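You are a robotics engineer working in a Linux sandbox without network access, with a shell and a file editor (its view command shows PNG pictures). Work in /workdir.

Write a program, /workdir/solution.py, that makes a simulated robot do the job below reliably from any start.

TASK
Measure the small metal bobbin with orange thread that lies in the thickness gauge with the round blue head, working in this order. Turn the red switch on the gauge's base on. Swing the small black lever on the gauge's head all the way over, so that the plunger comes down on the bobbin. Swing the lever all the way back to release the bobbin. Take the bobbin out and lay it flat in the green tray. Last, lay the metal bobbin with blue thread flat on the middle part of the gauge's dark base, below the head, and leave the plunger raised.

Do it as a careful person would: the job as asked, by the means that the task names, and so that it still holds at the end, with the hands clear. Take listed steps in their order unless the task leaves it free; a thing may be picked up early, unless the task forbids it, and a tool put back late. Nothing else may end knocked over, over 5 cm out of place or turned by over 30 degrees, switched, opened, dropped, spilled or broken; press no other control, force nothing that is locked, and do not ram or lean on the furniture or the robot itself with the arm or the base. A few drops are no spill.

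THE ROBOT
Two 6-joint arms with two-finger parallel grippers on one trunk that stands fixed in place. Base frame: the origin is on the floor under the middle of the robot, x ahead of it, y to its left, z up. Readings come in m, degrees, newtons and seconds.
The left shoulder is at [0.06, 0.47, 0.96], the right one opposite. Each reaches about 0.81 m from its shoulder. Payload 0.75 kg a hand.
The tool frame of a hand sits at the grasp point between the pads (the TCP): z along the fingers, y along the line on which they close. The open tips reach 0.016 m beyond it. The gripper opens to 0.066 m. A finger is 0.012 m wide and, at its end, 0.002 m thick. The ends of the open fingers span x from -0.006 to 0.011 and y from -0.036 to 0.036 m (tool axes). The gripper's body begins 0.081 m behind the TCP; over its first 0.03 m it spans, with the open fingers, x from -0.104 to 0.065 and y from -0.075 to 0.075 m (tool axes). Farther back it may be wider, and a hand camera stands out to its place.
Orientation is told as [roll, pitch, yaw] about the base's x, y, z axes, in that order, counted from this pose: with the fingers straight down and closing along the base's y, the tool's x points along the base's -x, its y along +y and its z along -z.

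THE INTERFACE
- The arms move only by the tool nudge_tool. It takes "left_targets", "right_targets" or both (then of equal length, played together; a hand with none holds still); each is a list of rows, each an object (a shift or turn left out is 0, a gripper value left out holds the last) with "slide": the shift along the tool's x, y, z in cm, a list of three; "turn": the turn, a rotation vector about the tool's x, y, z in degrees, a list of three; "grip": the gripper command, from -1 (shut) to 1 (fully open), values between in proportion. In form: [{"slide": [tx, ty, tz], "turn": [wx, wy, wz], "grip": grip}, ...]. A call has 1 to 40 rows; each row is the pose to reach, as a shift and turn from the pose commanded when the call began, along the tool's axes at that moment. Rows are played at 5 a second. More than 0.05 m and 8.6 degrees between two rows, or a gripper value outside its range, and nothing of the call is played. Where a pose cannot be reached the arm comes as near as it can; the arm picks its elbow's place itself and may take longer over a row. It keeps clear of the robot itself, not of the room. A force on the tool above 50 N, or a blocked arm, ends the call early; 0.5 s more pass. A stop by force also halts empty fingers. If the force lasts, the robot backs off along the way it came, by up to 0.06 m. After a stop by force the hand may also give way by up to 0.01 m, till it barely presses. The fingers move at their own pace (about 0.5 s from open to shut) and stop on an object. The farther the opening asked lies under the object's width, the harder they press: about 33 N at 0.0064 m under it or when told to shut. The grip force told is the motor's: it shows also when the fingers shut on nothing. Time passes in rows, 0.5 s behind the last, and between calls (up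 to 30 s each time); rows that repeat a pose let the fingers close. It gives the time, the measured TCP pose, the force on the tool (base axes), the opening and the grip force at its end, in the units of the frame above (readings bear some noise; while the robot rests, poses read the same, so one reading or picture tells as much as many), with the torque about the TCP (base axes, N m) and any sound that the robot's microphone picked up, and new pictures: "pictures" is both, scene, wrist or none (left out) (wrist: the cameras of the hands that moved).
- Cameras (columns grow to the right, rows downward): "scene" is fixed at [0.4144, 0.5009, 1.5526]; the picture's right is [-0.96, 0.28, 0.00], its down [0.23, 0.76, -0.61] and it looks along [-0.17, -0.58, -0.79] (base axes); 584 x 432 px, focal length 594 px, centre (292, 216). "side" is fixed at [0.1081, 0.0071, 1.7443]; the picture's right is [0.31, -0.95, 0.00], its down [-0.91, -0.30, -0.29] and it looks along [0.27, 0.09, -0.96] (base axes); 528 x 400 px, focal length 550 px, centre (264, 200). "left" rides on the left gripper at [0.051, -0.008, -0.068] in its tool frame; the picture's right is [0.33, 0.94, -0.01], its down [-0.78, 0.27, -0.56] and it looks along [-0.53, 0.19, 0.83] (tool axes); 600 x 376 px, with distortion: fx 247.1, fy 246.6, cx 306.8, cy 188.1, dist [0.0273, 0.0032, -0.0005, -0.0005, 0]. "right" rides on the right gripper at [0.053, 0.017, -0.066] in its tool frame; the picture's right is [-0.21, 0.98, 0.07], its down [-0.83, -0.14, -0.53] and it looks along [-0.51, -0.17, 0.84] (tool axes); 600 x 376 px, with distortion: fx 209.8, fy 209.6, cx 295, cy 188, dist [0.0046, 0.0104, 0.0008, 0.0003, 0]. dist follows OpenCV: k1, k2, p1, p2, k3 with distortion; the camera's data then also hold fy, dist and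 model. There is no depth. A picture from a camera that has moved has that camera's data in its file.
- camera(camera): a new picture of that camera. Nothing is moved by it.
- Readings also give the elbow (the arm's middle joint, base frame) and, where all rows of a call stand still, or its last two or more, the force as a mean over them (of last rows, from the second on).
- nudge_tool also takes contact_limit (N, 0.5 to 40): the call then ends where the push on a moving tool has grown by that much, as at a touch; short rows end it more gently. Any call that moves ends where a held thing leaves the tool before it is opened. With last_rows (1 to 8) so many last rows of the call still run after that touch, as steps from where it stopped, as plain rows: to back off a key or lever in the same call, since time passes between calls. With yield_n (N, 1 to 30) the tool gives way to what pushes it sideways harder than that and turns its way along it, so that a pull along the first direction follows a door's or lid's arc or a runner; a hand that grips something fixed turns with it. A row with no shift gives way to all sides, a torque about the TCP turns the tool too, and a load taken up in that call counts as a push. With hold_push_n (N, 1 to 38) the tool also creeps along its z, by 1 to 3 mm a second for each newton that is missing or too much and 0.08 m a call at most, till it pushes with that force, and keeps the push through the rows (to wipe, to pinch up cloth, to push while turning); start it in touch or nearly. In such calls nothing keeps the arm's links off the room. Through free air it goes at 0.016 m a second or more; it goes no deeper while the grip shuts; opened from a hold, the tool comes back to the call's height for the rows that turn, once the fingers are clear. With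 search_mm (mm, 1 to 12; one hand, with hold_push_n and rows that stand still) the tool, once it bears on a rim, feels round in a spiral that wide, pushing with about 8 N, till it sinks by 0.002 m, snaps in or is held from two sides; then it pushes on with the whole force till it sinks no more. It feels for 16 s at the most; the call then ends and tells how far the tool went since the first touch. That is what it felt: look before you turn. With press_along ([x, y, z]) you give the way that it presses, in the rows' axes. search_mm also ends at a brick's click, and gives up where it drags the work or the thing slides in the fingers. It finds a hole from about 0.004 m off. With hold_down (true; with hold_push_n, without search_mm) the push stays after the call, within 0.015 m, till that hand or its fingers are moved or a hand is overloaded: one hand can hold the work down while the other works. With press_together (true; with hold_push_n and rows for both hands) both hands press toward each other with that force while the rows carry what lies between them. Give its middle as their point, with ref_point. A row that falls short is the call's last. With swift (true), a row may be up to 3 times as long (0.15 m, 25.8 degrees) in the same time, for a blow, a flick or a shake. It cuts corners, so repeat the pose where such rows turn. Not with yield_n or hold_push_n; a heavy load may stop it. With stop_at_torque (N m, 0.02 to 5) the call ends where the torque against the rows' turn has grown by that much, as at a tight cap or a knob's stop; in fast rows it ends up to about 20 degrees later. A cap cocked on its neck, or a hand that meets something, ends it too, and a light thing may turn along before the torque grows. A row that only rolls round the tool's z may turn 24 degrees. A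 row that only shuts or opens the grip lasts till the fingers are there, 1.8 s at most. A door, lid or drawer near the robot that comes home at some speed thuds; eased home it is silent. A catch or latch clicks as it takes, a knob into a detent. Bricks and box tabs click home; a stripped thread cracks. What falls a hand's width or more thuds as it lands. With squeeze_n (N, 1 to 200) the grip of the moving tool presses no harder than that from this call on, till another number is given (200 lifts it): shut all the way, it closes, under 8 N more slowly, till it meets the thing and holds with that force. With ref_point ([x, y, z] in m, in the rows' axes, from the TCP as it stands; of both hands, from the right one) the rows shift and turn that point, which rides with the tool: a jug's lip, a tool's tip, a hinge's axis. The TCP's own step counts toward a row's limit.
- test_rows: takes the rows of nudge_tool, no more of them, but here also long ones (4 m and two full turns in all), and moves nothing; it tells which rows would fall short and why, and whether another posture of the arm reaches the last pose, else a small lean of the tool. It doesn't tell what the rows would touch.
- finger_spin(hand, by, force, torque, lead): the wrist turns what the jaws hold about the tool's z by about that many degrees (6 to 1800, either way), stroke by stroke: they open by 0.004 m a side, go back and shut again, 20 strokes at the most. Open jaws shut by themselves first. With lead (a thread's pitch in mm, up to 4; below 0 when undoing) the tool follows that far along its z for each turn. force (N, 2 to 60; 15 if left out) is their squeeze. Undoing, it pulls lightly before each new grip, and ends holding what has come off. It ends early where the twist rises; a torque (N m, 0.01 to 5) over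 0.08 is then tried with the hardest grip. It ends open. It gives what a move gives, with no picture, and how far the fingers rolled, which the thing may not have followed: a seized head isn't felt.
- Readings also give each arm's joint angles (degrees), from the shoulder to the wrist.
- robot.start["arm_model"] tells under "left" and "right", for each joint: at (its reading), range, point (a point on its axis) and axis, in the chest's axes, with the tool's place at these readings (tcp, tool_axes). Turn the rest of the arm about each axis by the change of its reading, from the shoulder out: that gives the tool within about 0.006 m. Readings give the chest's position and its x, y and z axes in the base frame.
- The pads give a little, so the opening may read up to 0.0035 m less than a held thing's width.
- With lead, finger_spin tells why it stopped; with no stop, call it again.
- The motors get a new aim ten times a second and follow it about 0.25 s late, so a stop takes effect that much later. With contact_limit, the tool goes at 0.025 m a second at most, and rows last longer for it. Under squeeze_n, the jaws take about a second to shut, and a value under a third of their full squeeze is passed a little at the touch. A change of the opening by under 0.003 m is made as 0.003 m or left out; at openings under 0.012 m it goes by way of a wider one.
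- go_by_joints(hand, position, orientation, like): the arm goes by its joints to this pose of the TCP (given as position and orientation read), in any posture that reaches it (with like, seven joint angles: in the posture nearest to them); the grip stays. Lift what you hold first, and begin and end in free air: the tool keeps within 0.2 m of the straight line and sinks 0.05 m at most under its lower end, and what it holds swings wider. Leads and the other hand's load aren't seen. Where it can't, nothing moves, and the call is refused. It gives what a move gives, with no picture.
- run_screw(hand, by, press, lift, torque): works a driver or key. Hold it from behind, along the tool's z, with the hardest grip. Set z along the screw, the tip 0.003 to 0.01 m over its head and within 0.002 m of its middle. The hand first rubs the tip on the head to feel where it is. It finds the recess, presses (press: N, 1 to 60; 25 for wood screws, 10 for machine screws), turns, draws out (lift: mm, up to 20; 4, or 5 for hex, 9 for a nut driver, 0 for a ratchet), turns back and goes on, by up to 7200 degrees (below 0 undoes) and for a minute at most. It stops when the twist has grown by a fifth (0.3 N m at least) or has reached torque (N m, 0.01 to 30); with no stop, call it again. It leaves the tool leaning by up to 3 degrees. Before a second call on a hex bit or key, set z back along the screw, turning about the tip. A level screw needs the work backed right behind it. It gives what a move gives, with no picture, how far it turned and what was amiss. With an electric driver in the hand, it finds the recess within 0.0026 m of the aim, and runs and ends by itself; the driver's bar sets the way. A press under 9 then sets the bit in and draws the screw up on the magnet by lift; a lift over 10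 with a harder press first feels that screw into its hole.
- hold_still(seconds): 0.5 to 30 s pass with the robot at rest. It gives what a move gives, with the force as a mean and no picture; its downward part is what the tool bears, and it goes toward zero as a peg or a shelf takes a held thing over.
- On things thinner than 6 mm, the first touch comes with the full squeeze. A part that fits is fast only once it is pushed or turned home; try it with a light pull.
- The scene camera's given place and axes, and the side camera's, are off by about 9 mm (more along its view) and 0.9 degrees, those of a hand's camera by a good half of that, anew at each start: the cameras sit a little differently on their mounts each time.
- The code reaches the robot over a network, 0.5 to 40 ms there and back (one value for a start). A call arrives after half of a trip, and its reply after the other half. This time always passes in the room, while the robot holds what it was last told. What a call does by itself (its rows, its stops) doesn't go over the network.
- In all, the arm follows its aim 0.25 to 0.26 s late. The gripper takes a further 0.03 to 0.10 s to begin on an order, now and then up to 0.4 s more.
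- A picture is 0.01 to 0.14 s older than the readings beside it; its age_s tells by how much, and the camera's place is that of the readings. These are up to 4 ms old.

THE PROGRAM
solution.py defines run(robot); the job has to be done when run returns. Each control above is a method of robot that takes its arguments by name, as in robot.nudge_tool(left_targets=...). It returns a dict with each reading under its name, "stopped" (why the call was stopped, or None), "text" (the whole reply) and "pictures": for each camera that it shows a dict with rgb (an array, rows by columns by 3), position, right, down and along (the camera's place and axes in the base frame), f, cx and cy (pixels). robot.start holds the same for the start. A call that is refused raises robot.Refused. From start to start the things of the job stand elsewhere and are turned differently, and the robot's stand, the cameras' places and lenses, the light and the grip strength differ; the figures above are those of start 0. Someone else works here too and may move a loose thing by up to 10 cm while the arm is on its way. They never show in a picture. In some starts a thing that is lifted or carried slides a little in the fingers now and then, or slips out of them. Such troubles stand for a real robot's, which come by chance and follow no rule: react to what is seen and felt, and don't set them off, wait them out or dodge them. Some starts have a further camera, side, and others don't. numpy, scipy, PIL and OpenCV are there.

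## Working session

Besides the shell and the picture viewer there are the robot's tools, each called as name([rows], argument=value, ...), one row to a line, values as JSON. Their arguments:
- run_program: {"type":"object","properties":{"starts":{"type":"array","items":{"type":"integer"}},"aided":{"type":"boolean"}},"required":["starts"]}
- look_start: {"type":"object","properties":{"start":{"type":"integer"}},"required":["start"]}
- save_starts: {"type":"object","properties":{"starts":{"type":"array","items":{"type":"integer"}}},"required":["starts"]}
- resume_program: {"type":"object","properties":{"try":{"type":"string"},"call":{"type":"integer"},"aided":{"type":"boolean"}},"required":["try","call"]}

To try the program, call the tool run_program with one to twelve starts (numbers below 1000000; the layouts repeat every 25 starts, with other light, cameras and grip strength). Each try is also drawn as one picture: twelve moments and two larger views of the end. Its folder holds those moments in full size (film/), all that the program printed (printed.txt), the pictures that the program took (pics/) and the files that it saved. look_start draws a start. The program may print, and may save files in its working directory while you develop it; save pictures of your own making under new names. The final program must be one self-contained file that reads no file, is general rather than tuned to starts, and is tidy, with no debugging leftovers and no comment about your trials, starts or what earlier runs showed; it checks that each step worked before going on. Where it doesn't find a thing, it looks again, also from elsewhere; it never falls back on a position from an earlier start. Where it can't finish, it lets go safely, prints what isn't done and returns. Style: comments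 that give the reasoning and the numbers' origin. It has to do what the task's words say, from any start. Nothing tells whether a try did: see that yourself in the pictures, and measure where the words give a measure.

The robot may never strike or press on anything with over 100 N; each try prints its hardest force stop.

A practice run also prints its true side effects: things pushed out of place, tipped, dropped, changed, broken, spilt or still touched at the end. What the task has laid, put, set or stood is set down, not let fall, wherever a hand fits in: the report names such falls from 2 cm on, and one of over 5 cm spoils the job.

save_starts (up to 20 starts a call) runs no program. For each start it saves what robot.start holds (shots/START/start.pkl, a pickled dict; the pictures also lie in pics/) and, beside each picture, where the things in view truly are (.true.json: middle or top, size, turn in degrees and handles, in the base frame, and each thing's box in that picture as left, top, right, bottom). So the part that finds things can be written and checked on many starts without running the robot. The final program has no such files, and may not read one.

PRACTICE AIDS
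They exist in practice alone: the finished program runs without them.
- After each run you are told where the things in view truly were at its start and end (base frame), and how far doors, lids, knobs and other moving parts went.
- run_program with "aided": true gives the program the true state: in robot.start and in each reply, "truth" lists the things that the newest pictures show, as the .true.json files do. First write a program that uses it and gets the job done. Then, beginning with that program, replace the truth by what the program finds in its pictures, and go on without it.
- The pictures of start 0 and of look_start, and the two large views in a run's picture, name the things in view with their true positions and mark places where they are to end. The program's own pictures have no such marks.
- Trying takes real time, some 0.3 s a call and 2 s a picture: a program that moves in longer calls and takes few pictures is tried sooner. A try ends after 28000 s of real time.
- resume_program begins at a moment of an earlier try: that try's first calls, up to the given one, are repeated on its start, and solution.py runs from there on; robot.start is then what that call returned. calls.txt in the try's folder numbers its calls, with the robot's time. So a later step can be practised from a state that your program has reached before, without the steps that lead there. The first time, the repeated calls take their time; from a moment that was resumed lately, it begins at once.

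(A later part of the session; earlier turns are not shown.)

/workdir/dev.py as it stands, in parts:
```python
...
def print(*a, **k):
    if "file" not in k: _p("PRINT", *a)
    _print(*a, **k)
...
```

run_program(starts=[704,707,711,713,716,719,720,700,701,702,703,705])

```text
start 704: the program ran to its end; ended at 579 s after 217 calls; force stops 0; side effects: none; picture: runs/025_start704/film.png
truly, at the start (base frame, m): thickness gauge power switch middle [0.341, 0.024, 0.782], turned to 0.0 degrees (shut 0.0, open 90.0); thickness gauge lift lever middle [0.359, 0.103, 0.922], turned to 70.0 degrees (shut 0.0, open 70.0); bobbin middle [0.364, 0.069, 0.775], turned 179.0 degrees; green work tray top [0.376, -0.186, 0.746], turned 173.0 degrees; bobbin middle [0.245, 0.134, 0.747], turned -89.0 degrees; thickness gauge anvil top [0.364, 0.069, 0.771], turned -91.0 degrees; thickness gauge plunger middle [0.364, 0.061, 0.827], slid to 0.0185 (shut 0.0, open 0.02); thickness gauge middle [0.388, 0.061, 0.85], turned -91.0 degrees; work tray middle [0.376, -0.186, 0.761], turned 173.0 degrees; snap press lever middle [0.717, 0.169, 1.042], turned to -0.0 degrees (shut 0.0, open 55.0); bodysuit tab middle [0.544, 0.181, 0.743], its own corners [[0.599, 0.244, 0.743], [0.486, 0.241, 0.743], [0.489, 0.118, 0.743], [0.601, 0.121, 0.743]], 100% lying open; snap stud middle [0.541, 0.307, 0.752], turned 179.0 degrees; multimeter range dial middle [0.577, -0.138, 0.782], turned to 0.0 degrees (shut 0.0, open 120.0); needle plate middle [0.547, 0.022, 0.745], turned -111.0 degrees; snap stud middle [0.541, 0.33, 0.752], turned 179.0 degrees; stud dish middle [0.541, 0.331, 0.749], turned -93.0 degrees
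truly, at the end (base frame, m): thickness gauge power switch middle [0.34, 0.024, 0.782], turned to 90.0 degrees (shut 0.0, open 90.0); thickness gauge lift lever middle [0.359, 0.104, 0.922], turned to 70.0 degrees (shut 0.0, open 70.0); bobbin middle [0.382, -0.183, 0.751], turned 179.0 degrees; green work tray top [0.376, -0.186, 0.746], turned 173.0 degrees; bobbin middle [0.366, 0.064, 0.775], turned -79.0 degrees; thickness gauge anvil top [0.364, 0.069, 0.771], turned -91.0 degrees
truly, parts that move: thickness gauge power switch turns from 0 (shut) to 90 (open) degrees: 0 at the start, 0 to 90 on the way, 90 at the end; thickness gauge lift lever turns from 0 (shut) to 70 (open) degrees: 70 at the start, 0 to 70 on the way, 70 at the end; thickness gauge plunger slides from 0 (shut) to 20 (open) mm: 18.5 at the start, 8 to 18.5 on the way, 18.4 at the end; snap press lever turns from 0 (shut) to 55 (open) degrees: -0 at the start, -0 to -0 on the way, -0 at the end; multimeter range dial turns from 0 (shut) to 120 (open) degrees: 0 at the start, 0 to 0 on the way, 0 at the end; snap press ram slides from 0 (shut) to 29 (open) mm: -0 at the start, -0 to -0 on the way, -0 at the end; fuses drawer slides from 0 (shut) to 307 (open) mm: 0 at the start, 0 to 0 on the way, 0 at the end; cooling fan rotor turns from 0 (shut) to 360 (open) degrees: -0 at the start, -0 to -0 on the way, -0 at the end
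Done.

start 707: the program ran to its end; ended at 567 s after 208 calls; force stops 0; side effects: none; picture: runs/025_start707/film.png
truly, at the start (base frame, m): thickness gauge power switch middle [0.383, -0.014, 0.779], turned to 0.0 degrees (shut 0.0, open 90.0); thickness gauge lift lever middle [0.407, 0.063, 0.918], turned to 70.0 degrees (shut 0.0, open 70.0); bobbin middle [0.41, 0.029, 0.772], turned 176.0 degrees; green work tray top [0.371, -0.229, 0.744], turned -40.0 degrees; bobbin middle [0.339, 0.112, 0.744], turned -106.0 degrees; thickness gauge anvil top [0.41, 0.029, 0.768], turned -94.0 degrees; thickness gauge plunger middle [0.409, 0.021, 0.824], slid to 0.0184 (shut 0.0, open 0.02); thickness gauge middle [0.433, 0.02, 0.847], turned -94.0 degrees; work tray middle [0.371, -0.229, 0.759], turned -40.0 degrees
truly, at the end (base frame, m): thickness gauge power switch middle [0.383, -0.014, 0.779], turned to 90.0 degrees (shut 0.0, open 90.0); thickness gauge lift lever middle [0.407, 0.064, 0.918], turned to 70.0 degrees (shut 0.0, open 70.0); bobbin middle [0.371, -0.229, 0.748], turned 130.0 degrees; green work tray top [0.371, -0.229, 0.744], turned -40.0 degrees; bobbin middle [0.408, 0.022, 0.772], turned -165.0 degrees; thickness gauge anvil top [0.41, 0.029, 0.768], turned -94.0 degrees
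truly, parts that move: thickness gauge power switch turns from 0 (shut) to 90 (open) degrees: 0 at the start, 0 to 90 on the way, 90 at the end; thickness gauge lift lever turns from 0 (shut) to 70 (open) degrees: 70 at the start, -0 to 70 on the way, 70 at the end; thickness gauge plunger slides from 0 (shut) to 20 (open) mm: 18.4 at the start, 7.9 to 18.4 on the way, 18.3 at the end; multimeter range dial turns from 0 (shut) to 120 (open) degrees: 0 at the start, 0 to 0 on the way, 0 at the end; needles drawer slides from 0 (shut) to 305 (open) mm: 0 at the start, 0 to 0 on the way, 0 at the end; fuses drawer slides from 0 (shut) to 305 (open) mm: 0 at the start, 0 to 0 on the way, 0 at the end; snap press lever turns from 0 (shut) to 55 (open) degrees: -0 at the start, -0 to -0 on the way, -0 at the end; cooling fan rotor turns from 0 (shut) to 360 (open) degrees: 0 at the start, 0 to 0 on the way, 0 at the end
Done.

start 711: the program ran to its end; ended at 443 s after 214 calls; force stops 0; side effects: none; picture: runs/025_start711/film.png
truly, at the start (base frame, m): thickness gauge power switch middle [0.672, -0.549, 0.89], turned to 0.0 degrees (shut 0.0, open 90.0); thickness gauge lift lever middle [0.683, -0.458, 1.047], turned to 70.0 degrees (shut 0.0, open 70.0); bobbin middle [0.693, -0.496, 0.882], turned -174.0 degrees; green work tray top [0.712, -0.71, 0.85], turned -122.0 degrees; bobbin middle [0.6, -0.345, 0.851], turned 36.0 degrees; thickness gauge anvil top [0.693, -0.496, 0.877], turned -84.0 degrees
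truly, at the end (base frame, m): thickness gauge power switch middle [0.673, -0.549, 0.89], turned to 90.0 degrees (shut 0.0, open 90.0); thickness gauge lift lever middle [0.683, -0.458, 1.047], turned to 68.8 degrees (shut 0.0, open 70.0); bobbin middle [0.684, -0.694, 0.855], turned -178.0 degrees; green work tray top [0.712, -0.71, 0.85], turned -122.0 degrees; bobbin middle [0.693, -0.501, 0.882], turned 11.0 degrees; thickness gauge anvil top [0.694, -0.496, 0.877], turned -84.0 degrees
truly, parts that move: thickness gauge power switch turns from 0 (shut) to 90 (open) degrees: 0 at the start, 0 to 90 on the way, 90 at the end; thickness gauge lift lever turns from 0 (shut) to 70 (open) degrees: 70 at the start, -0 to 70 on the way, 68.8 at the end; thickness gauge plunger slides from 0 (shut) to 22 (open) mm: 20.9 at the start, 9 to 20.9 on the way, 20.3 at the end; needles drawer slides from 0 (shut) to 346 (open) mm: 0 at the start, 0 to 0 on the way, 0 at the end; multimeter range dial turns from 0 (shut) to 120 (open) degrees: 0 at the start, 0 to 0 on the way, 0 at the end; fuses drawer slides from 0 (shut) to 346 (open) mm: 0 at the start, 0 to 0 on the way, 0 at the end; snap press lever turns from 0 (shut) to 55 (open) degrees: -0 at the start, -0 to -0 on the way, -0 at the end; bobbins drawer slides from 0 (shut) to 346 (open) mm: 0 at the start, 0 to 0 on the way, 0 at the end
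Done.

start 713: the program ran to its end; ended at 768 s after 290 calls; force stops 0; side effects: none; picture: runs/025_start713/film.png
truly, at the start (base frame, m): thickness gauge power switch middle [0.308, -0.121, 0.793], turned to 0.0 degrees (shut 0.0, open 90.0); thickness gauge lift lever middle [0.332, -0.043, 0.934], turned to 70.0 degrees (shut 0.0, open 70.0); bobbin middle [0.335, -0.078, 0.786], turned 176.0 degrees; green work tray top [0.308, -0.245, 0.757], turned 85.0 degrees; bobbin middle [0.303, 0.062, 0.758], turned 20.0 degrees; thickness gauge anvil top [0.335, -0.078, 0.782], turned -94.0 degrees; thickness gauge plunger middle [0.334, -0.086, 0.838], slid to 0.0187 (shut 0.0, open 0.02); thickness gauge middle [0.358, -0.087, 0.862], turned -94.0 degrees; work tray middle [0.308, -0.245, 0.772], turned 85.0 degrees; multimeter range dial middle [0.535, -0.3, 0.793], turned to 0.0 degrees (shut 0.0, open 120.0); cartridge fuse middle [0.475, -0.418, 0.762], turned -94.0 degrees; multimeter middle [0.541, -0.3, 0.772], turned -94.0 degrees; cartridge fuse middle [0.494, -0.42, 0.762], turned -94.0 degrees; fuse tray middle [0.494, -0.42, 0.76], turned -94.0 degrees; cartridge fuse middle [0.513, -0.421, 0.762], turned -94.0 degrees; snap press lever middle [0.696, 0.001, 1.055], turned to -0.0 degrees (shut 0.0, open 55.0)
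truly, at the end (base frame, m): thickness gauge power switch middle [0.305, -0.125, 0.793], turned to 90.0 degrees (shut 0.0, open 90.0); thickness gauge lift lever middle [0.33, -0.046, 0.934], turned to 70.0 degrees (shut 0.0, open 70.0); bobbin middle [0.34, -0.247, 0.761], turned -124.0 degrees; green work tray top [0.308, -0.245, 0.757], turned 85.0 degrees; bobbin middle [0.333, -0.078, 0.786], turned 17.0 degrees; thickness gauge anvil top [0.333, -0.082, 0.782], turned -96.0 degrees
truly, parts that move: thickness gauge power switch turns from 0 (shut) to 90 (open) degrees: 0 at the start, 0 to 90 on the way, 90 at the end; thickness gauge lift lever turns from 0 (shut) to 70 (open) degrees: 70 at the start, -0 to 70 on the way, 70 at the end; thickness gauge plunger slides from 0 (shut) to 20 (open) mm: 18.7 at the start, 8 to 18.7 on the way, 18.6 at the end; multimeter range dial turns from 0 (shut) to 120 (open) degrees: 0 at the start, 0 to 0 on the way, 0 at the end; snap press lever turns from 0 (shut) to 55 (open) degrees: -0 at the start, -0 to -0 on the way, -0 at the end; snap press ram slides from 0 (shut) to 29 (open) mm: -0 at the start, -0 to -0 on the way, -0 at the end
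Done.

start 716: the program ran to its end; ended at 382 s after 184 calls; force stops 0; side effects: none; picture: runs/025_start716/film.png
truly, at the start (base frame, m): thickness gauge power switch middle [0.616, 0.369, 0.821], turned to 0.0 degrees (shut 0.0, open 90.0); thickness gauge lift lever middle [0.641, 0.45, 0.966], turned to 70.0 degrees (shut 0.0, open 70.0); bobbin middle [0.644, 0.413, 0.814], turned 175.0 degrees; green work tray top [0.628, 0.197, 0.784], turned -3.0 degrees; bobbin middle [0.602, 0.556, 0.785], turned -114.0 degrees; thickness gauge anvil top [0.644, 0.413, 0.809], turned -95.0 degrees
truly, at the end (base frame, m): thickness gauge power switch middle [0.616, 0.37, 0.821], turned to 89.6 degrees (shut 0.0, open 90.0); thickness gauge lift lever middle [0.642, 0.45, 0.966], turned to 70.0 degrees (shut 0.0, open 70.0); bobbin middle [0.63, 0.196, 0.789], turned -159.0 degrees; green work tray top [0.629, 0.197, 0.784], turned -3.0 degrees; bobbin middle [0.644, 0.408, 0.814], turned -137.0 degrees; thickness gauge anvil top [0.644, 0.414, 0.809], turned -95.0 degrees
truly, parts that move: thickness gauge power switch turns from 0 (shut) to 90 (open) degrees: 0 at the start, 0 to 89.6 on the way, 89.6 at the end; thickness gauge lift lever turns from 0 (shut) to 70 (open) degrees: 70 at the start, -0 to 70 on the way, 70 at the end; thickness gauge plunger slides from 0 (shut) to 20 (open) mm: 19.3 at the start, 8.3 to 19.3 on the way, 19 at the end; multimeter range dial turns from 0 (shut) to 120 (open) degrees: -0 at the start, -0 to -0 on the way, -0 at the end; fuses drawer slides from 0 (shut) to 319 (open) mm: 0 at the start, 0 to 0 on the way, 0 at the end; snap press ram slides from 0 (shut) to 30 (open) mm: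 -0 at the start, -0 to -0 on the way, -0 at the end
Done.

start 719: the program ran to its end; ended at 601 s after 211 calls; force stops 0; side effects: none; picture: runs/025_start719/film.png
truly, at the start (base frame, m): thickness gauge power switch middle [0.358, -0.14, 0.776], turned to 0.0 degrees (shut 0.0, open 90.0); thickness gauge lift lever middle [0.385, -0.064, 0.915], turned to 70.0 degrees (shut 0.0, open 70.0); bobbin middle [0.387, -0.098, 0.769], turned 173.0 degrees; green work tray top [0.375, -0.357, 0.741], turned -166.0 degrees; bobbin middle [0.345, -0.015, 0.742], turned 63.0 degrees; thickness gauge anvil top [0.387, -0.098, 0.765], turned -97.0 degrees; thickness gauge plunger middle [0.386, -0.106, 0.821], slid to 0.0184 (shut 0.0, open 0.02); thickness gauge middle [0.409, -0.108, 0.844], turned -97.0 degrees; work tray middle [0.375, -0.357, 0.756], turned -166.0 degrees; multimeter range dial middle [0.575, -0.325, 0.776], turned to 0.0 degrees (shut 0.0, open 120.0); multimeter middle [0.58, -0.325, 0.755], turned -97.0 degrees; cartridge fuse middle [0.51, -0.439, 0.746], turned -97.0 degrees; needle plate middle [0.562, -0.164, 0.739], turned -117.0 degrees; cartridge fuse middle [0.529, -0.441, 0.746], turned -97.0 degrees; fuse tray middle [0.529, -0.441, 0.744], turned -97.0 degrees; cartridge fuse middle [0.547, -0.443, 0.746], turned -97.0 degrees
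truly, at the end (base frame, m): thickness gauge power switch middle [0.358, -0.14, 0.776], turned to 90.0 degrees (shut 0.0, open 90.0); thickness gauge lift lever middle [0.385, -0.064, 0.915], turned to 70.0 degrees (shut 0.0, open 70.0); bobbin middle [0.374, -0.356, 0.745], turned 156.0 degrees; green work tray top [0.375, -0.357, 0.741], turned -166.0 degrees; bobbin middle [0.372, -0.092, 0.769], turned 68.0 degrees; thickness gauge anvil top [0.386, -0.099, 0.765], turned -97.0 degrees
truly, parts that move: thickness gauge power switch turns from 0 (shut) to 90 (open) degrees: 0 at the start, 0 to 90 on the way, 90 at the end; thickness gauge lift lever turns from 0 (shut) to 70 (open) degrees: 70 at the start, -0 to 70 on the way, 70 at the end; thickness gauge plunger slides from 0 (shut) to 20 (open) mm: 18.4 at the start, 7.9 to 18.4 on the way, 18.1 at the end; multimeter range dial turns from 0 (shut) to 120 (open) degrees: 0 at the start, 0 to 0 on the way, 0 at the end; fuses drawer slides from 0 (shut) to 305 (open) mm: 0 at the start, 0 to 0 on the way, 0 at the end; snap press lever turns from 0 (shut) to 55 (open) degrees: -0 at the start, -0 to -0 on the way, -0 at the end; cooling fan rotor turns from 0 (shut) to 360 (open) degrees: -0 at the start, -0 to -0 on the way, -0 at the end; snap press ram slides from 0 (shut) to 28 (open) mm: -0 at the start, -0 to -0 on the way, -0 at the end
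Done.

start 720: the program ran to its end; ended at 384 s after 182 calls; force stops 0; side effects: none; picture: runs/025_start720/film.png
truly, at the start (base frame, m): thickness gauge power switch middle [0.495, -0.105, 0.907], turned to 0.0 degrees (shut 0.0, open 90.0); thickness gauge lift lever middle [0.517, -0.014, 1.068], turned to 70.0 degrees (shut 0.0, open 70.0); bobbin middle [0.522, -0.054, 0.9], turned 179.0 degrees; green work tray top [0.468, -0.286, 0.867], turned -160.0 degrees; bobbin middle [0.483, 0.032, 0.867], turned -35.0 degrees; thickness gauge anvil top [0.522, -0.054, 0.895], turned -91.0 degrees; work tray middle [0.468, -0.286, 0.884], turned -160.0 degrees
truly, at the end (base frame, m): thickness gauge power switch middle [0.493, -0.105, 0.907], turned to 89.9 degrees (shut 0.0, open 90.0); thickness gauge lift lever middle [0.514, -0.014, 1.067], turned to 68.8 degrees (shut 0.0, open 70.0); bobbin middle [0.451, -0.252, 0.872], turned 129.0 degrees; green work tray top [0.468, -0.286, 0.867], turned -160.0 degrees; bobbin middle [0.518, -0.061, 0.9], turned -14.0 degrees; thickness gauge anvil top [0.52, -0.053, 0.895], turned -91.0 degrees; work tray middle [0.468, -0.286, 0.884], turned -160.0 degrees
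truly, parts that move: thickness gauge power switch turns from 0 (shut) to 90 (open) degrees: 0 at the start, 0 to 89.9 on the way, 89.9 at the end; thickness gauge lift lever turns from 0 (shut) to 70 (open) degrees: 70 at the start, -0 to 70 on the way, 68.8 at the end; thickness gauge plunger slides from 0 (shut) to 23 (open) mm: 21.3 at the start, 9.2 to 21.3 on the way, 20.6 at the end; multimeter range dial turns from 0 (shut) to 120 (open) degrees: 0 at the start, 0 to 0 on the way, 0 at the end; needles drawer slides from 0 (shut) to 352 (open) mm: 0 at the start, 0 to 0 on the way, 0 at the end; fuses drawer slides from 0 (shut) to 352 (open) mm: 0 at the start, 0 to 0 on the way, 0 at the end
Done.

start 700: the program ran to its end; ended at 399 s after 183 calls; force stops 0; side effects: none; picture: runs/025_start700/film.png
truly, at the start (base frame, m): thickness gauge power switch middle [0.421, -0.008, 0.775], turned to 0.0 degrees (shut 0.0, open 90.0); thickness gauge lift lever middle [0.432, 0.072, 0.913], turned to 70.0 degrees (shut 0.0, open 70.0); bobbin middle [0.44, 0.038, 0.768], turned -175.0 degrees; green work tray top [0.496, -0.172, 0.74], turned 1.0 degrees; bobbin middle [0.33, 0.174, 0.74], turned -54.0 degrees; thickness gauge anvil top [0.44, 0.038, 0.764], turned -85.0 degrees; thickness gauge plunger middle [0.44, 0.031, 0.819], slid to 0.0183 (shut 0.0, open 0.019); thickness gauge middle [0.463, 0.033, 0.842], turned -85.0 degrees; work tray middle [0.496, -0.172, 0.754], turned 1.0 degrees
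truly, at the end (base frame, m): thickness gauge power switch middle [0.421, -0.007, 0.775], turned to 90.0 degrees (shut 0.0, open 90.0); thickness gauge lift lever middle [0.433, 0.073, 0.913], turned to 70.0 degrees (shut 0.0, open 70.0); bobbin middle [0.496, -0.169, 0.744], turned 169.0 degrees; green work tray top [0.496, -0.172, 0.74], turned 1.0 degrees; bobbin middle [0.44, 0.034, 0.768], turned -129.0 degrees; thickness gauge anvil top [0.441, 0.039, 0.764], turned -86.0 degrees
truly, parts that move: thickness gauge power switch turns from 0 (shut) to 90 (open) degrees: 0 at the start, 0 to 90 on the way, 90 at the end; thickness gauge lift lever turns from 0 (shut) to 70 (open) degrees: 70 at the start, -0 to 70 on the way, 70 at the end; thickness gauge plunger slides from 0 (shut) to 19 (open) mm: 18.3 at the start, 7.8 to 18.3 on the way, 18.2 at the end; multimeter range dial turns from 0 (shut) to 120 (open) degrees: 0 at the start, 0 to 0 on the way, 0 at the end; snap press lever turns from 0 (shut) to 55 (open) degrees: -0 at the start, -0 to -0 on the way, -0 at the end; snap press ram slides from 0 (shut) to 28 (open) mm: -0 at the start, -0 to -0 on the way, -0 at the end
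Done.

start 701: the program ran to its end; ended at 409 s after 184 calls; force stops 0; side effects: none; picture: runs/025_start701/film.png
truly, at the start (base frame, m): thickness gauge power switch middle [0.443, -0.251, 0.871], turned to 0.0 degrees (shut 0.0, open 90.0); thickness gauge lift lever middle [0.47, -0.165, 1.025], turned to 70.0 degrees (shut 0.0, open 70.0); bobbin middle [0.473, -0.203, 0.864], turned 175.0 degrees; green work tray top [0.414, -0.534, 0.832], turned 66.0 degrees; bobbin middle [0.42, -0.034, 0.833], turned 13.0 degrees; thickness gauge anvil top [0.473, -0.203, 0.859], turned -95.0 degrees; thickness gauge plunger middle [0.472, -0.212, 0.921], slid to 0.0204 (shut 0.0, open 0.022); thickness gauge middle [0.498, -0.214, 0.947], turned -95.0 degrees
truly, at the end (base frame, m): thickness gauge power switch middle [0.443, -0.248, 0.871], turned to 90.0 degrees (shut 0.0, open 90.0); thickness gauge lift lever middle [0.471, -0.163, 1.025], turned to 70.0 degrees (shut 0.0, open 70.0); bobbin middle [0.415, -0.536, 0.837], turned 126.0 degrees; green work tray top [0.414, -0.534, 0.832], turned 66.0 degrees; bobbin middle [0.472, -0.207, 0.864], turned -5.0 degrees; thickness gauge anvil top [0.474, -0.202, 0.859], turned -96.0 degrees; work tray middle [0.414, -0.534, 0.849], turned 66.0 degrees; thickness gauge plunger middle [0.473, -0.21, 0.92], slid to 0.0202 (shut 0.0, open 0.022)
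truly, parts that move: thickness gauge power switch turns from 0 (shut) to 90 (open) degrees: 0 at the start, 0 to 90 on the way, 90 at the end; thickness gauge lift lever turns from 0 (shut) to 70 (open) degrees: 70 at the start, -0 to 70 on the way, 70 at the end; thickness gauge plunger slides from 0 (shut) to 22 (open) mm: 20.4 at the start, 8.8 to 20.4 on the way, 20.2 at the end; multimeter range dial turns from 0 (shut) to 120 (open) degrees: 0 at the start, 0 to 0 on the way, 0 at the end; snap press lever turns from 0 (shut) to 55 (open) degrees: -0 at the start, -0 to -0 on the way, -0 at the end; snap press ram slides from 0 (shut) to 31 (open) mm: -0 at the start, -0 to -0 on the way, -0 at the end; cooling fan rotor turns from 0 (shut) to 360 (open) degrees: -0 at the start, -0 to -0 on the way, -0 at the end
Done.

start 702: the program ran to its end; ended at 506 s after 205 calls; force stops 0; side effects: none; picture: runs/025_start702/film.png
truly, at the start (base frame, m): thickness gauge power switch middle [0.481, -0.042, 0.784], turned to 0.0 degrees (shut 0.0, open 90.0); thickness gauge lift lever middle [0.503, 0.037, 0.924], turned to 70.0 degrees (shut 0.0, open 70.0); bobbin middle [0.507, 0.002, 0.777], turned 177.0 degrees; green work tray top [0.47, -0.172, 0.748], turned -78.0 degrees; bobbin middle [0.428, 0.186, 0.749], turned 44.0 degrees; thickness gauge anvil top [0.507, 0.002, 0.773], turned -93.0 degrees; thickness gauge plunger middle [0.506, -0.005, 0.829], slid to 0.0186 (shut 0.0, open 0.02); thickness gauge middle [0.53, -0.006, 0.852], turned -93.0 degrees; work tray middle [0.47, -0.172, 0.763], turned -78.0 degrees
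truly, at the end (base frame, m): thickness gauge power switch middle [0.482, -0.042, 0.784], turned to 90.0 degrees (shut 0.0, open 90.0); thickness gauge lift lever middle [0.503, 0.037, 0.924], turned to 70.0 degrees (shut 0.0, open 70.0); bobbin middle [0.475, -0.172, 0.753], turned 178.0 degrees; green work tray top [0.47, -0.172, 0.748], turned -78.0 degrees; bobbin middle [0.507, -0.005, 0.777], turned 39.0 degrees; thickness gauge anvil top [0.507, 0.002, 0.773], turned -92.0 degrees
truly, parts that move: thickness gauge power switch turns from 0 (shut) to 90 (open) degrees: 0 at the start, 0 to 90 on the way, 90 at the end; thickness gauge lift lever turns from 0 (shut) to 70 (open) degrees: 70 at the start, -0 to 70 on the way, 70 at the end; thickness gauge plunger slides from 0 (shut) to 20 (open) mm: 18.6 at the start, 8 to 18.6 on the way, 18.4 at the end; multimeter range dial turns from 0 (shut) to 120 (open) degrees: 0 at the start, 0 to 0 on the way, 0 at the end; fuses drawer slides from 0 (shut) to 307 (open) mm: 0 at the start, 0 to 0 on the way, 0 at the end; snap press ram slides from 0 (shut) to 29 (open) mm: -0 at the start, -0 to -0 on the way, -0 at the end; presser feet drawer slides from 0 (shut) to 307 (open) mm: 0 at the start, 0 to 0 on the way, 0 at the end; cooling fan rotor turns from 0 (shut) to 360 (open) degrees: -0 at the start, -0 to -0 on the way, -0 at the end
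Done.

start 703: the program ran to its end; ended at 488 s after 209 calls; force stops 0; side effects: none; picture: runs/025_start703/film.png
truly, at the start (base frame, m): thickness gauge power switch middle [0.468, -0.162, 0.784], turned to 0.0 degrees (shut 0.0, open 90.0); thickness gauge lift lever middle [0.54, -0.126, 0.923], turned to 70.0 degrees (shut 0.0, open 70.0); bobbin middle [0.517, -0.152, 0.777], turned 130.0 degrees; green work tray top [0.356, -0.263, 0.749], turned 26.0 degrees; bobbin middle [0.54, -0.03, 0.749], turned -63.0 degrees; thickness gauge anvil top [0.517, -0.152, 0.773], turned -140.0 degrees; work tray middle [0.356, -0.263, 0.764], turned 26.0 degrees; thickness gauge plunger middle [0.511, -0.156, 0.829], slid to 0.0184 (shut 0.0, open 0.02); thickness gauge middle [0.526, -0.174, 0.852], turned -140.0 degrees; multimeter range dial middle [0.498, -0.445, 0.784], turned to 0.0 degrees (shut 0.0, open 120.0); cartridge fuse middle [0.372, -0.484, 0.754], turned -140.0 degrees; cartridge fuse middle [0.384, -0.498, 0.754], turned -140.0 degrees; multimeter middle [0.501, -0.449, 0.763], turned -140.0 degrees; fuse tray middle [0.384, -0.498, 0.752], turned -140.0 degrees; cartridge fuse middle [0.396, -0.512, 0.754], turned -140.0 degrees; needle plate middle [0.599, -0.32, 0.747], turned -160.0 degrees
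truly, at the end (base frame, m): thickness gauge power switch middle [0.468, -0.162, 0.784], turned to 90.0 degrees (shut 0.0, open 90.0); thickness gauge lift lever middle [0.54, -0.126, 0.923], turned to 70.0 degrees (shut 0.0, open 70.0); bobbin middle [0.357, -0.262, 0.753], turned 115.0 degrees; green work tray top [0.356, -0.263, 0.749], turned 26.0 degrees; bobbin middle [0.511, -0.154, 0.777], turned -126.0 degrees; thickness gauge anvil top [0.517, -0.152, 0.773], turned -140.0 degrees; cooling fan rotor middle [0.283, -0.595, 0.758], turned to -0.0 degrees (shut 0.0, open 360.0); cooling fan middle [0.283, -0.595, 0.757], turned -133.0 degrees; cartridge fuse middle [0.372, -0.484, 0.754], turned -140.0 degrees; cartridge fuse middle [0.384, -0.498, 0.754], turned -140.0 degrees; fuse tray middle [0.384, -0.498, 0.752], turned -140.0 degrees; cartridge fuse middle [0.396, -0.512, 0.754], turned -140.0 degrees
truly, parts that move: thickness gauge power switch turns from 0 (shut) to 90 (open) degrees: 0 at the start, 0 to 90 on the way, 90 at the end; thickness gauge lift lever turns from 0 (shut) to 70 (open) degrees: 70 at the start, -0 to 70 on the way, 70 at the end; thickness gauge plunger slides from 0 (shut) to 20 (open) mm: 18.4 at the start, 7.9 to 18.4 on the way, 18.1 at the end; multimeter range dial turns from 0 (shut) to 120 (open) degrees: 0 at the start, 0 to 0 on the way, 0 at the end; fuses drawer slides from 0 (shut) to 305 (open) mm: 0 at the start, 0 to 0 on the way, 0 at the end; snap press ram slides from 0 (shut) to 28 (open) mm: -0 at the start, -0 to -0 on the way, -0 at the end; snap press lever turns from 0 (shut) to 55 (open) degrees: -0 at the start, -0 to -0 on the way, -0 at the end; cooling fan rotor turns from 0 (shut) to 360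 (open) degrees: -0 at the start, -0 to -0 on the way, -0 at the end
Done.

start 705: the program ran to its end; ended at 349 s after 171 calls; force stops 0; side effects: none; picture: runs/025_start705/film.png
truly, at the start (base frame, m): thickness gauge power switch middle [0.393, -0.049, 0.876], turned to 0.0 degrees (shut 0.0, open 90.0); thickness gauge lift lever middle [0.407, 0.041, 1.033], turned to 70.0 degrees (shut 0.0, open 70.0); bobbin middle [0.416, 0.003, 0.869], turned -176.0 degrees; green work tray top [0.442, -0.207, 0.837], turned -14.0 degrees; bobbin middle [0.299, 0.076, 0.837], turned 107.0 degrees; thickness gauge anvil top [0.416, 0.003, 0.864], turned -86.0 degrees; thread cone middle [0.589, 0.638, 0.901], turned -179.0 degrees; work tray middle [0.442, -0.207, 0.854], turned -14.0 degrees; bobbin middle [0.6, 0.481, 0.842], turned 115.0 degrees; bobbin middle [0.597, 0.523, 0.842], turned 84.0 degrees; bobbin middle [0.603, 0.439, 0.842], turned -121.0 degrees; bobbin tray middle [0.6, 0.481, 0.842], turned -84.0 degrees; snap stud middle [0.589, 0.336, 0.843], turned -176.0 degrees
truly, at the end (base frame, m): thickness gauge power switch middle [0.393, -0.049, 0.876], turned to 89.8 degrees (shut 0.0, open 90.0); thickness gauge lift lever middle [0.407, 0.041, 1.033], turned to 70.0 degrees (shut 0.0, open 70.0); bobbin middle [0.445, -0.21, 0.842], turned 179.0 degrees; green work tray top [0.442, -0.207, 0.837], turned -14.0 degrees; bobbin middle [0.415, -0.004, 0.869], turned 82.0 degrees; thickness gauge anvil top [0.416, 0.003, 0.864], turned -86.0 degrees
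truly, parts that move: thickness gauge power switch turns from 0 (shut) to 90 (open) degrees: 0 at the start, 0 to 89.8 on the way, 89.8 at the end; thickness gauge lift lever turns from 0 (shut) to 70 (open) degrees: 70 at the start, -0 to 70 on the way, 70 at the end; thickness gauge plunger slides from 0 (shut) to 22 (open) mm: 20.8 at the start, 9 to 20.8 on the way, 20.5 at the end; multimeter range dial turns from 0 (shut) to 120 (open) degrees: 0 at the start, 0 to 0 on the way, 0 at the end; fuses drawer slides from 0 (shut) to 344 (open) mm: 0 at the start, 0 to 0 on the way, 0 at the end; snap press lever turns from 0 (shut) to 55 (open) degrees: -0 at the start, -0 to -0 on the way, -0 at the end; needles drawer slides from 0 (shut) to 344 (open) mm: 0 at the start, 0 to 0 on the way, 0 at the end; cooling fan rotor turns from 0 (shut) to 360 (open) degrees: 0 at the start, 0 to 0 on the way, 0 at the end
Done.
```

View /workdir/runs/025_start719/film.png

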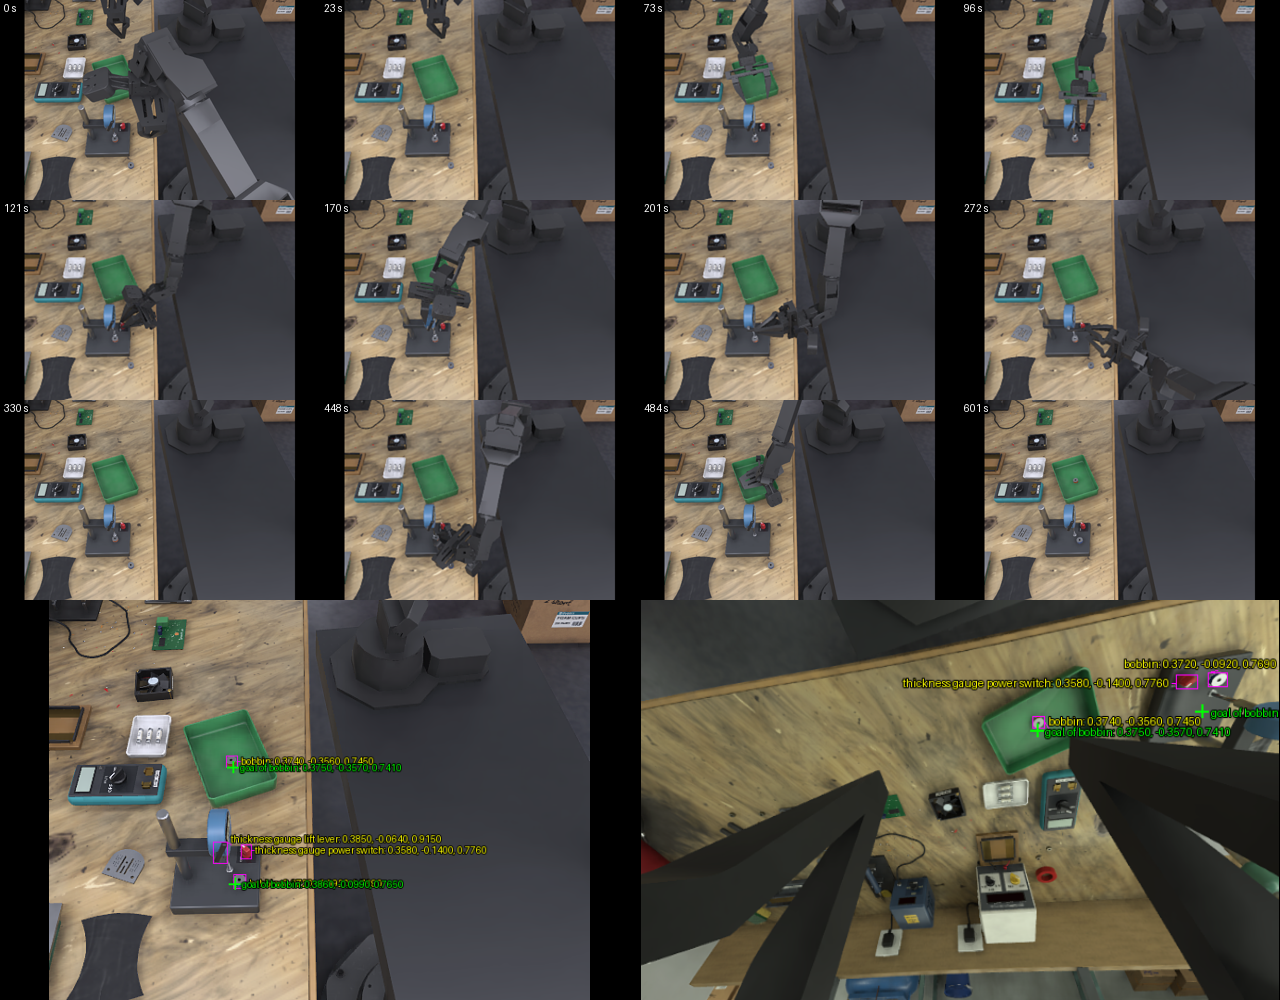

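```bash
cd /workdir && grep -E "TURN|lever|PLAN.*lever" runs/023_start610/dev.txt | cut -c1-260; python3 - <<'E'
import pickle
st,log,S=pickle.load(open('runs/023_start610/log.pkl','rb')); last=None
for i,(n,kw,rep) in enumerate(log):
    v=[t['now'] for t in rep.get('truth',[]) if 'lift lever' in t['name']]
    if v and v!=last: print(i+1,v[0],end=' | '); last=v
E
```

```text
[42] TURN 4:18 8:22 11:26 15:30 19:33 22:37 26:41 30:45 34:48 37:52 41:56 45:59 48:63 52:67 56:71 59:74 63:78 67:82 71:86 75:90* 78:90* ([90.0, 70.0], ([0.0, 0.0, 0.0], 0.0))
[49] PLAN left lever_ways 3.5 [-74.  -6. -20.   0.  90.] q [ -14.   37.   47. -155.  -75.   71.]
[52] lever 69.7 [70.0] [0.0185]
[54] lever 69.9 [70.0] [0.0185]
[78] TURN 4:68 7:65 10:61 14:58 18:54 21:50 25:46 28:40 32:33 35:30 39:26 42:22 46:19 49:15 53:11 56:8 60:4 63:1* 66:-0* ([90.0, -0.0], ([1.0, 0.0, 0.0], 0.0))
[82] lever -0.6 [-0.0] [0.0083]
[82] PLAN left lever_ways 3.2 [ 64.  -0. -20.   0.  90.] q [-19.  31. 118. -37. -64. -76.]
[84] lever -0.5 [-0.0] [0.0083]
[86] lever -0.7 [-0.0] [0.0083]
[109] TURN 3:1 7:1 10:2 14:6 18:10 21:14 25:17 28:21 32:29 35:34 39:37 42:40 46:44 49:48 53:51 57:55 60:59 64:63 ([90.0, 63.2], ([2.0, 0.0, 0.0], -1.0))
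[113] lever 68.2 [68.5] [0.0184]
1 70.0 | 59 68.8 | 60 67.7 | 61 64.7 | 62 61.2 | 63 57.5 | 64 53.8 | 65 50.2 | 66 46.3 | 67 39.9 | 68 33.4 | 69 29.8 | 70 26.1 | 71 22.5 | 72 18.8 | 73 15.3 | 74 11.3 | 75 7.7 | 76 4.1 | 77 1.0 | 78 -0.0 | 92 0.8 | 93 1.0 | 94 2.5 | 95 6.2 | 96 9.8 | 97 13.6 | 98 17.2 | 99 20.9 | 100 29.4 | 101 33.8 | 102 37.0 | 103 40.4 | 104 44.1 | 105 47.7 | 106 51.2 | 107 55.3 | 108 59.2 | 109 63.2 | 110 68.5 | 132 68.6 | 173 68.7 | 
```

```bash
cd /workdir && md5sum solution.py
```

```text
b403a4452e3ee01d931579b73c6b045c  solution.py
```

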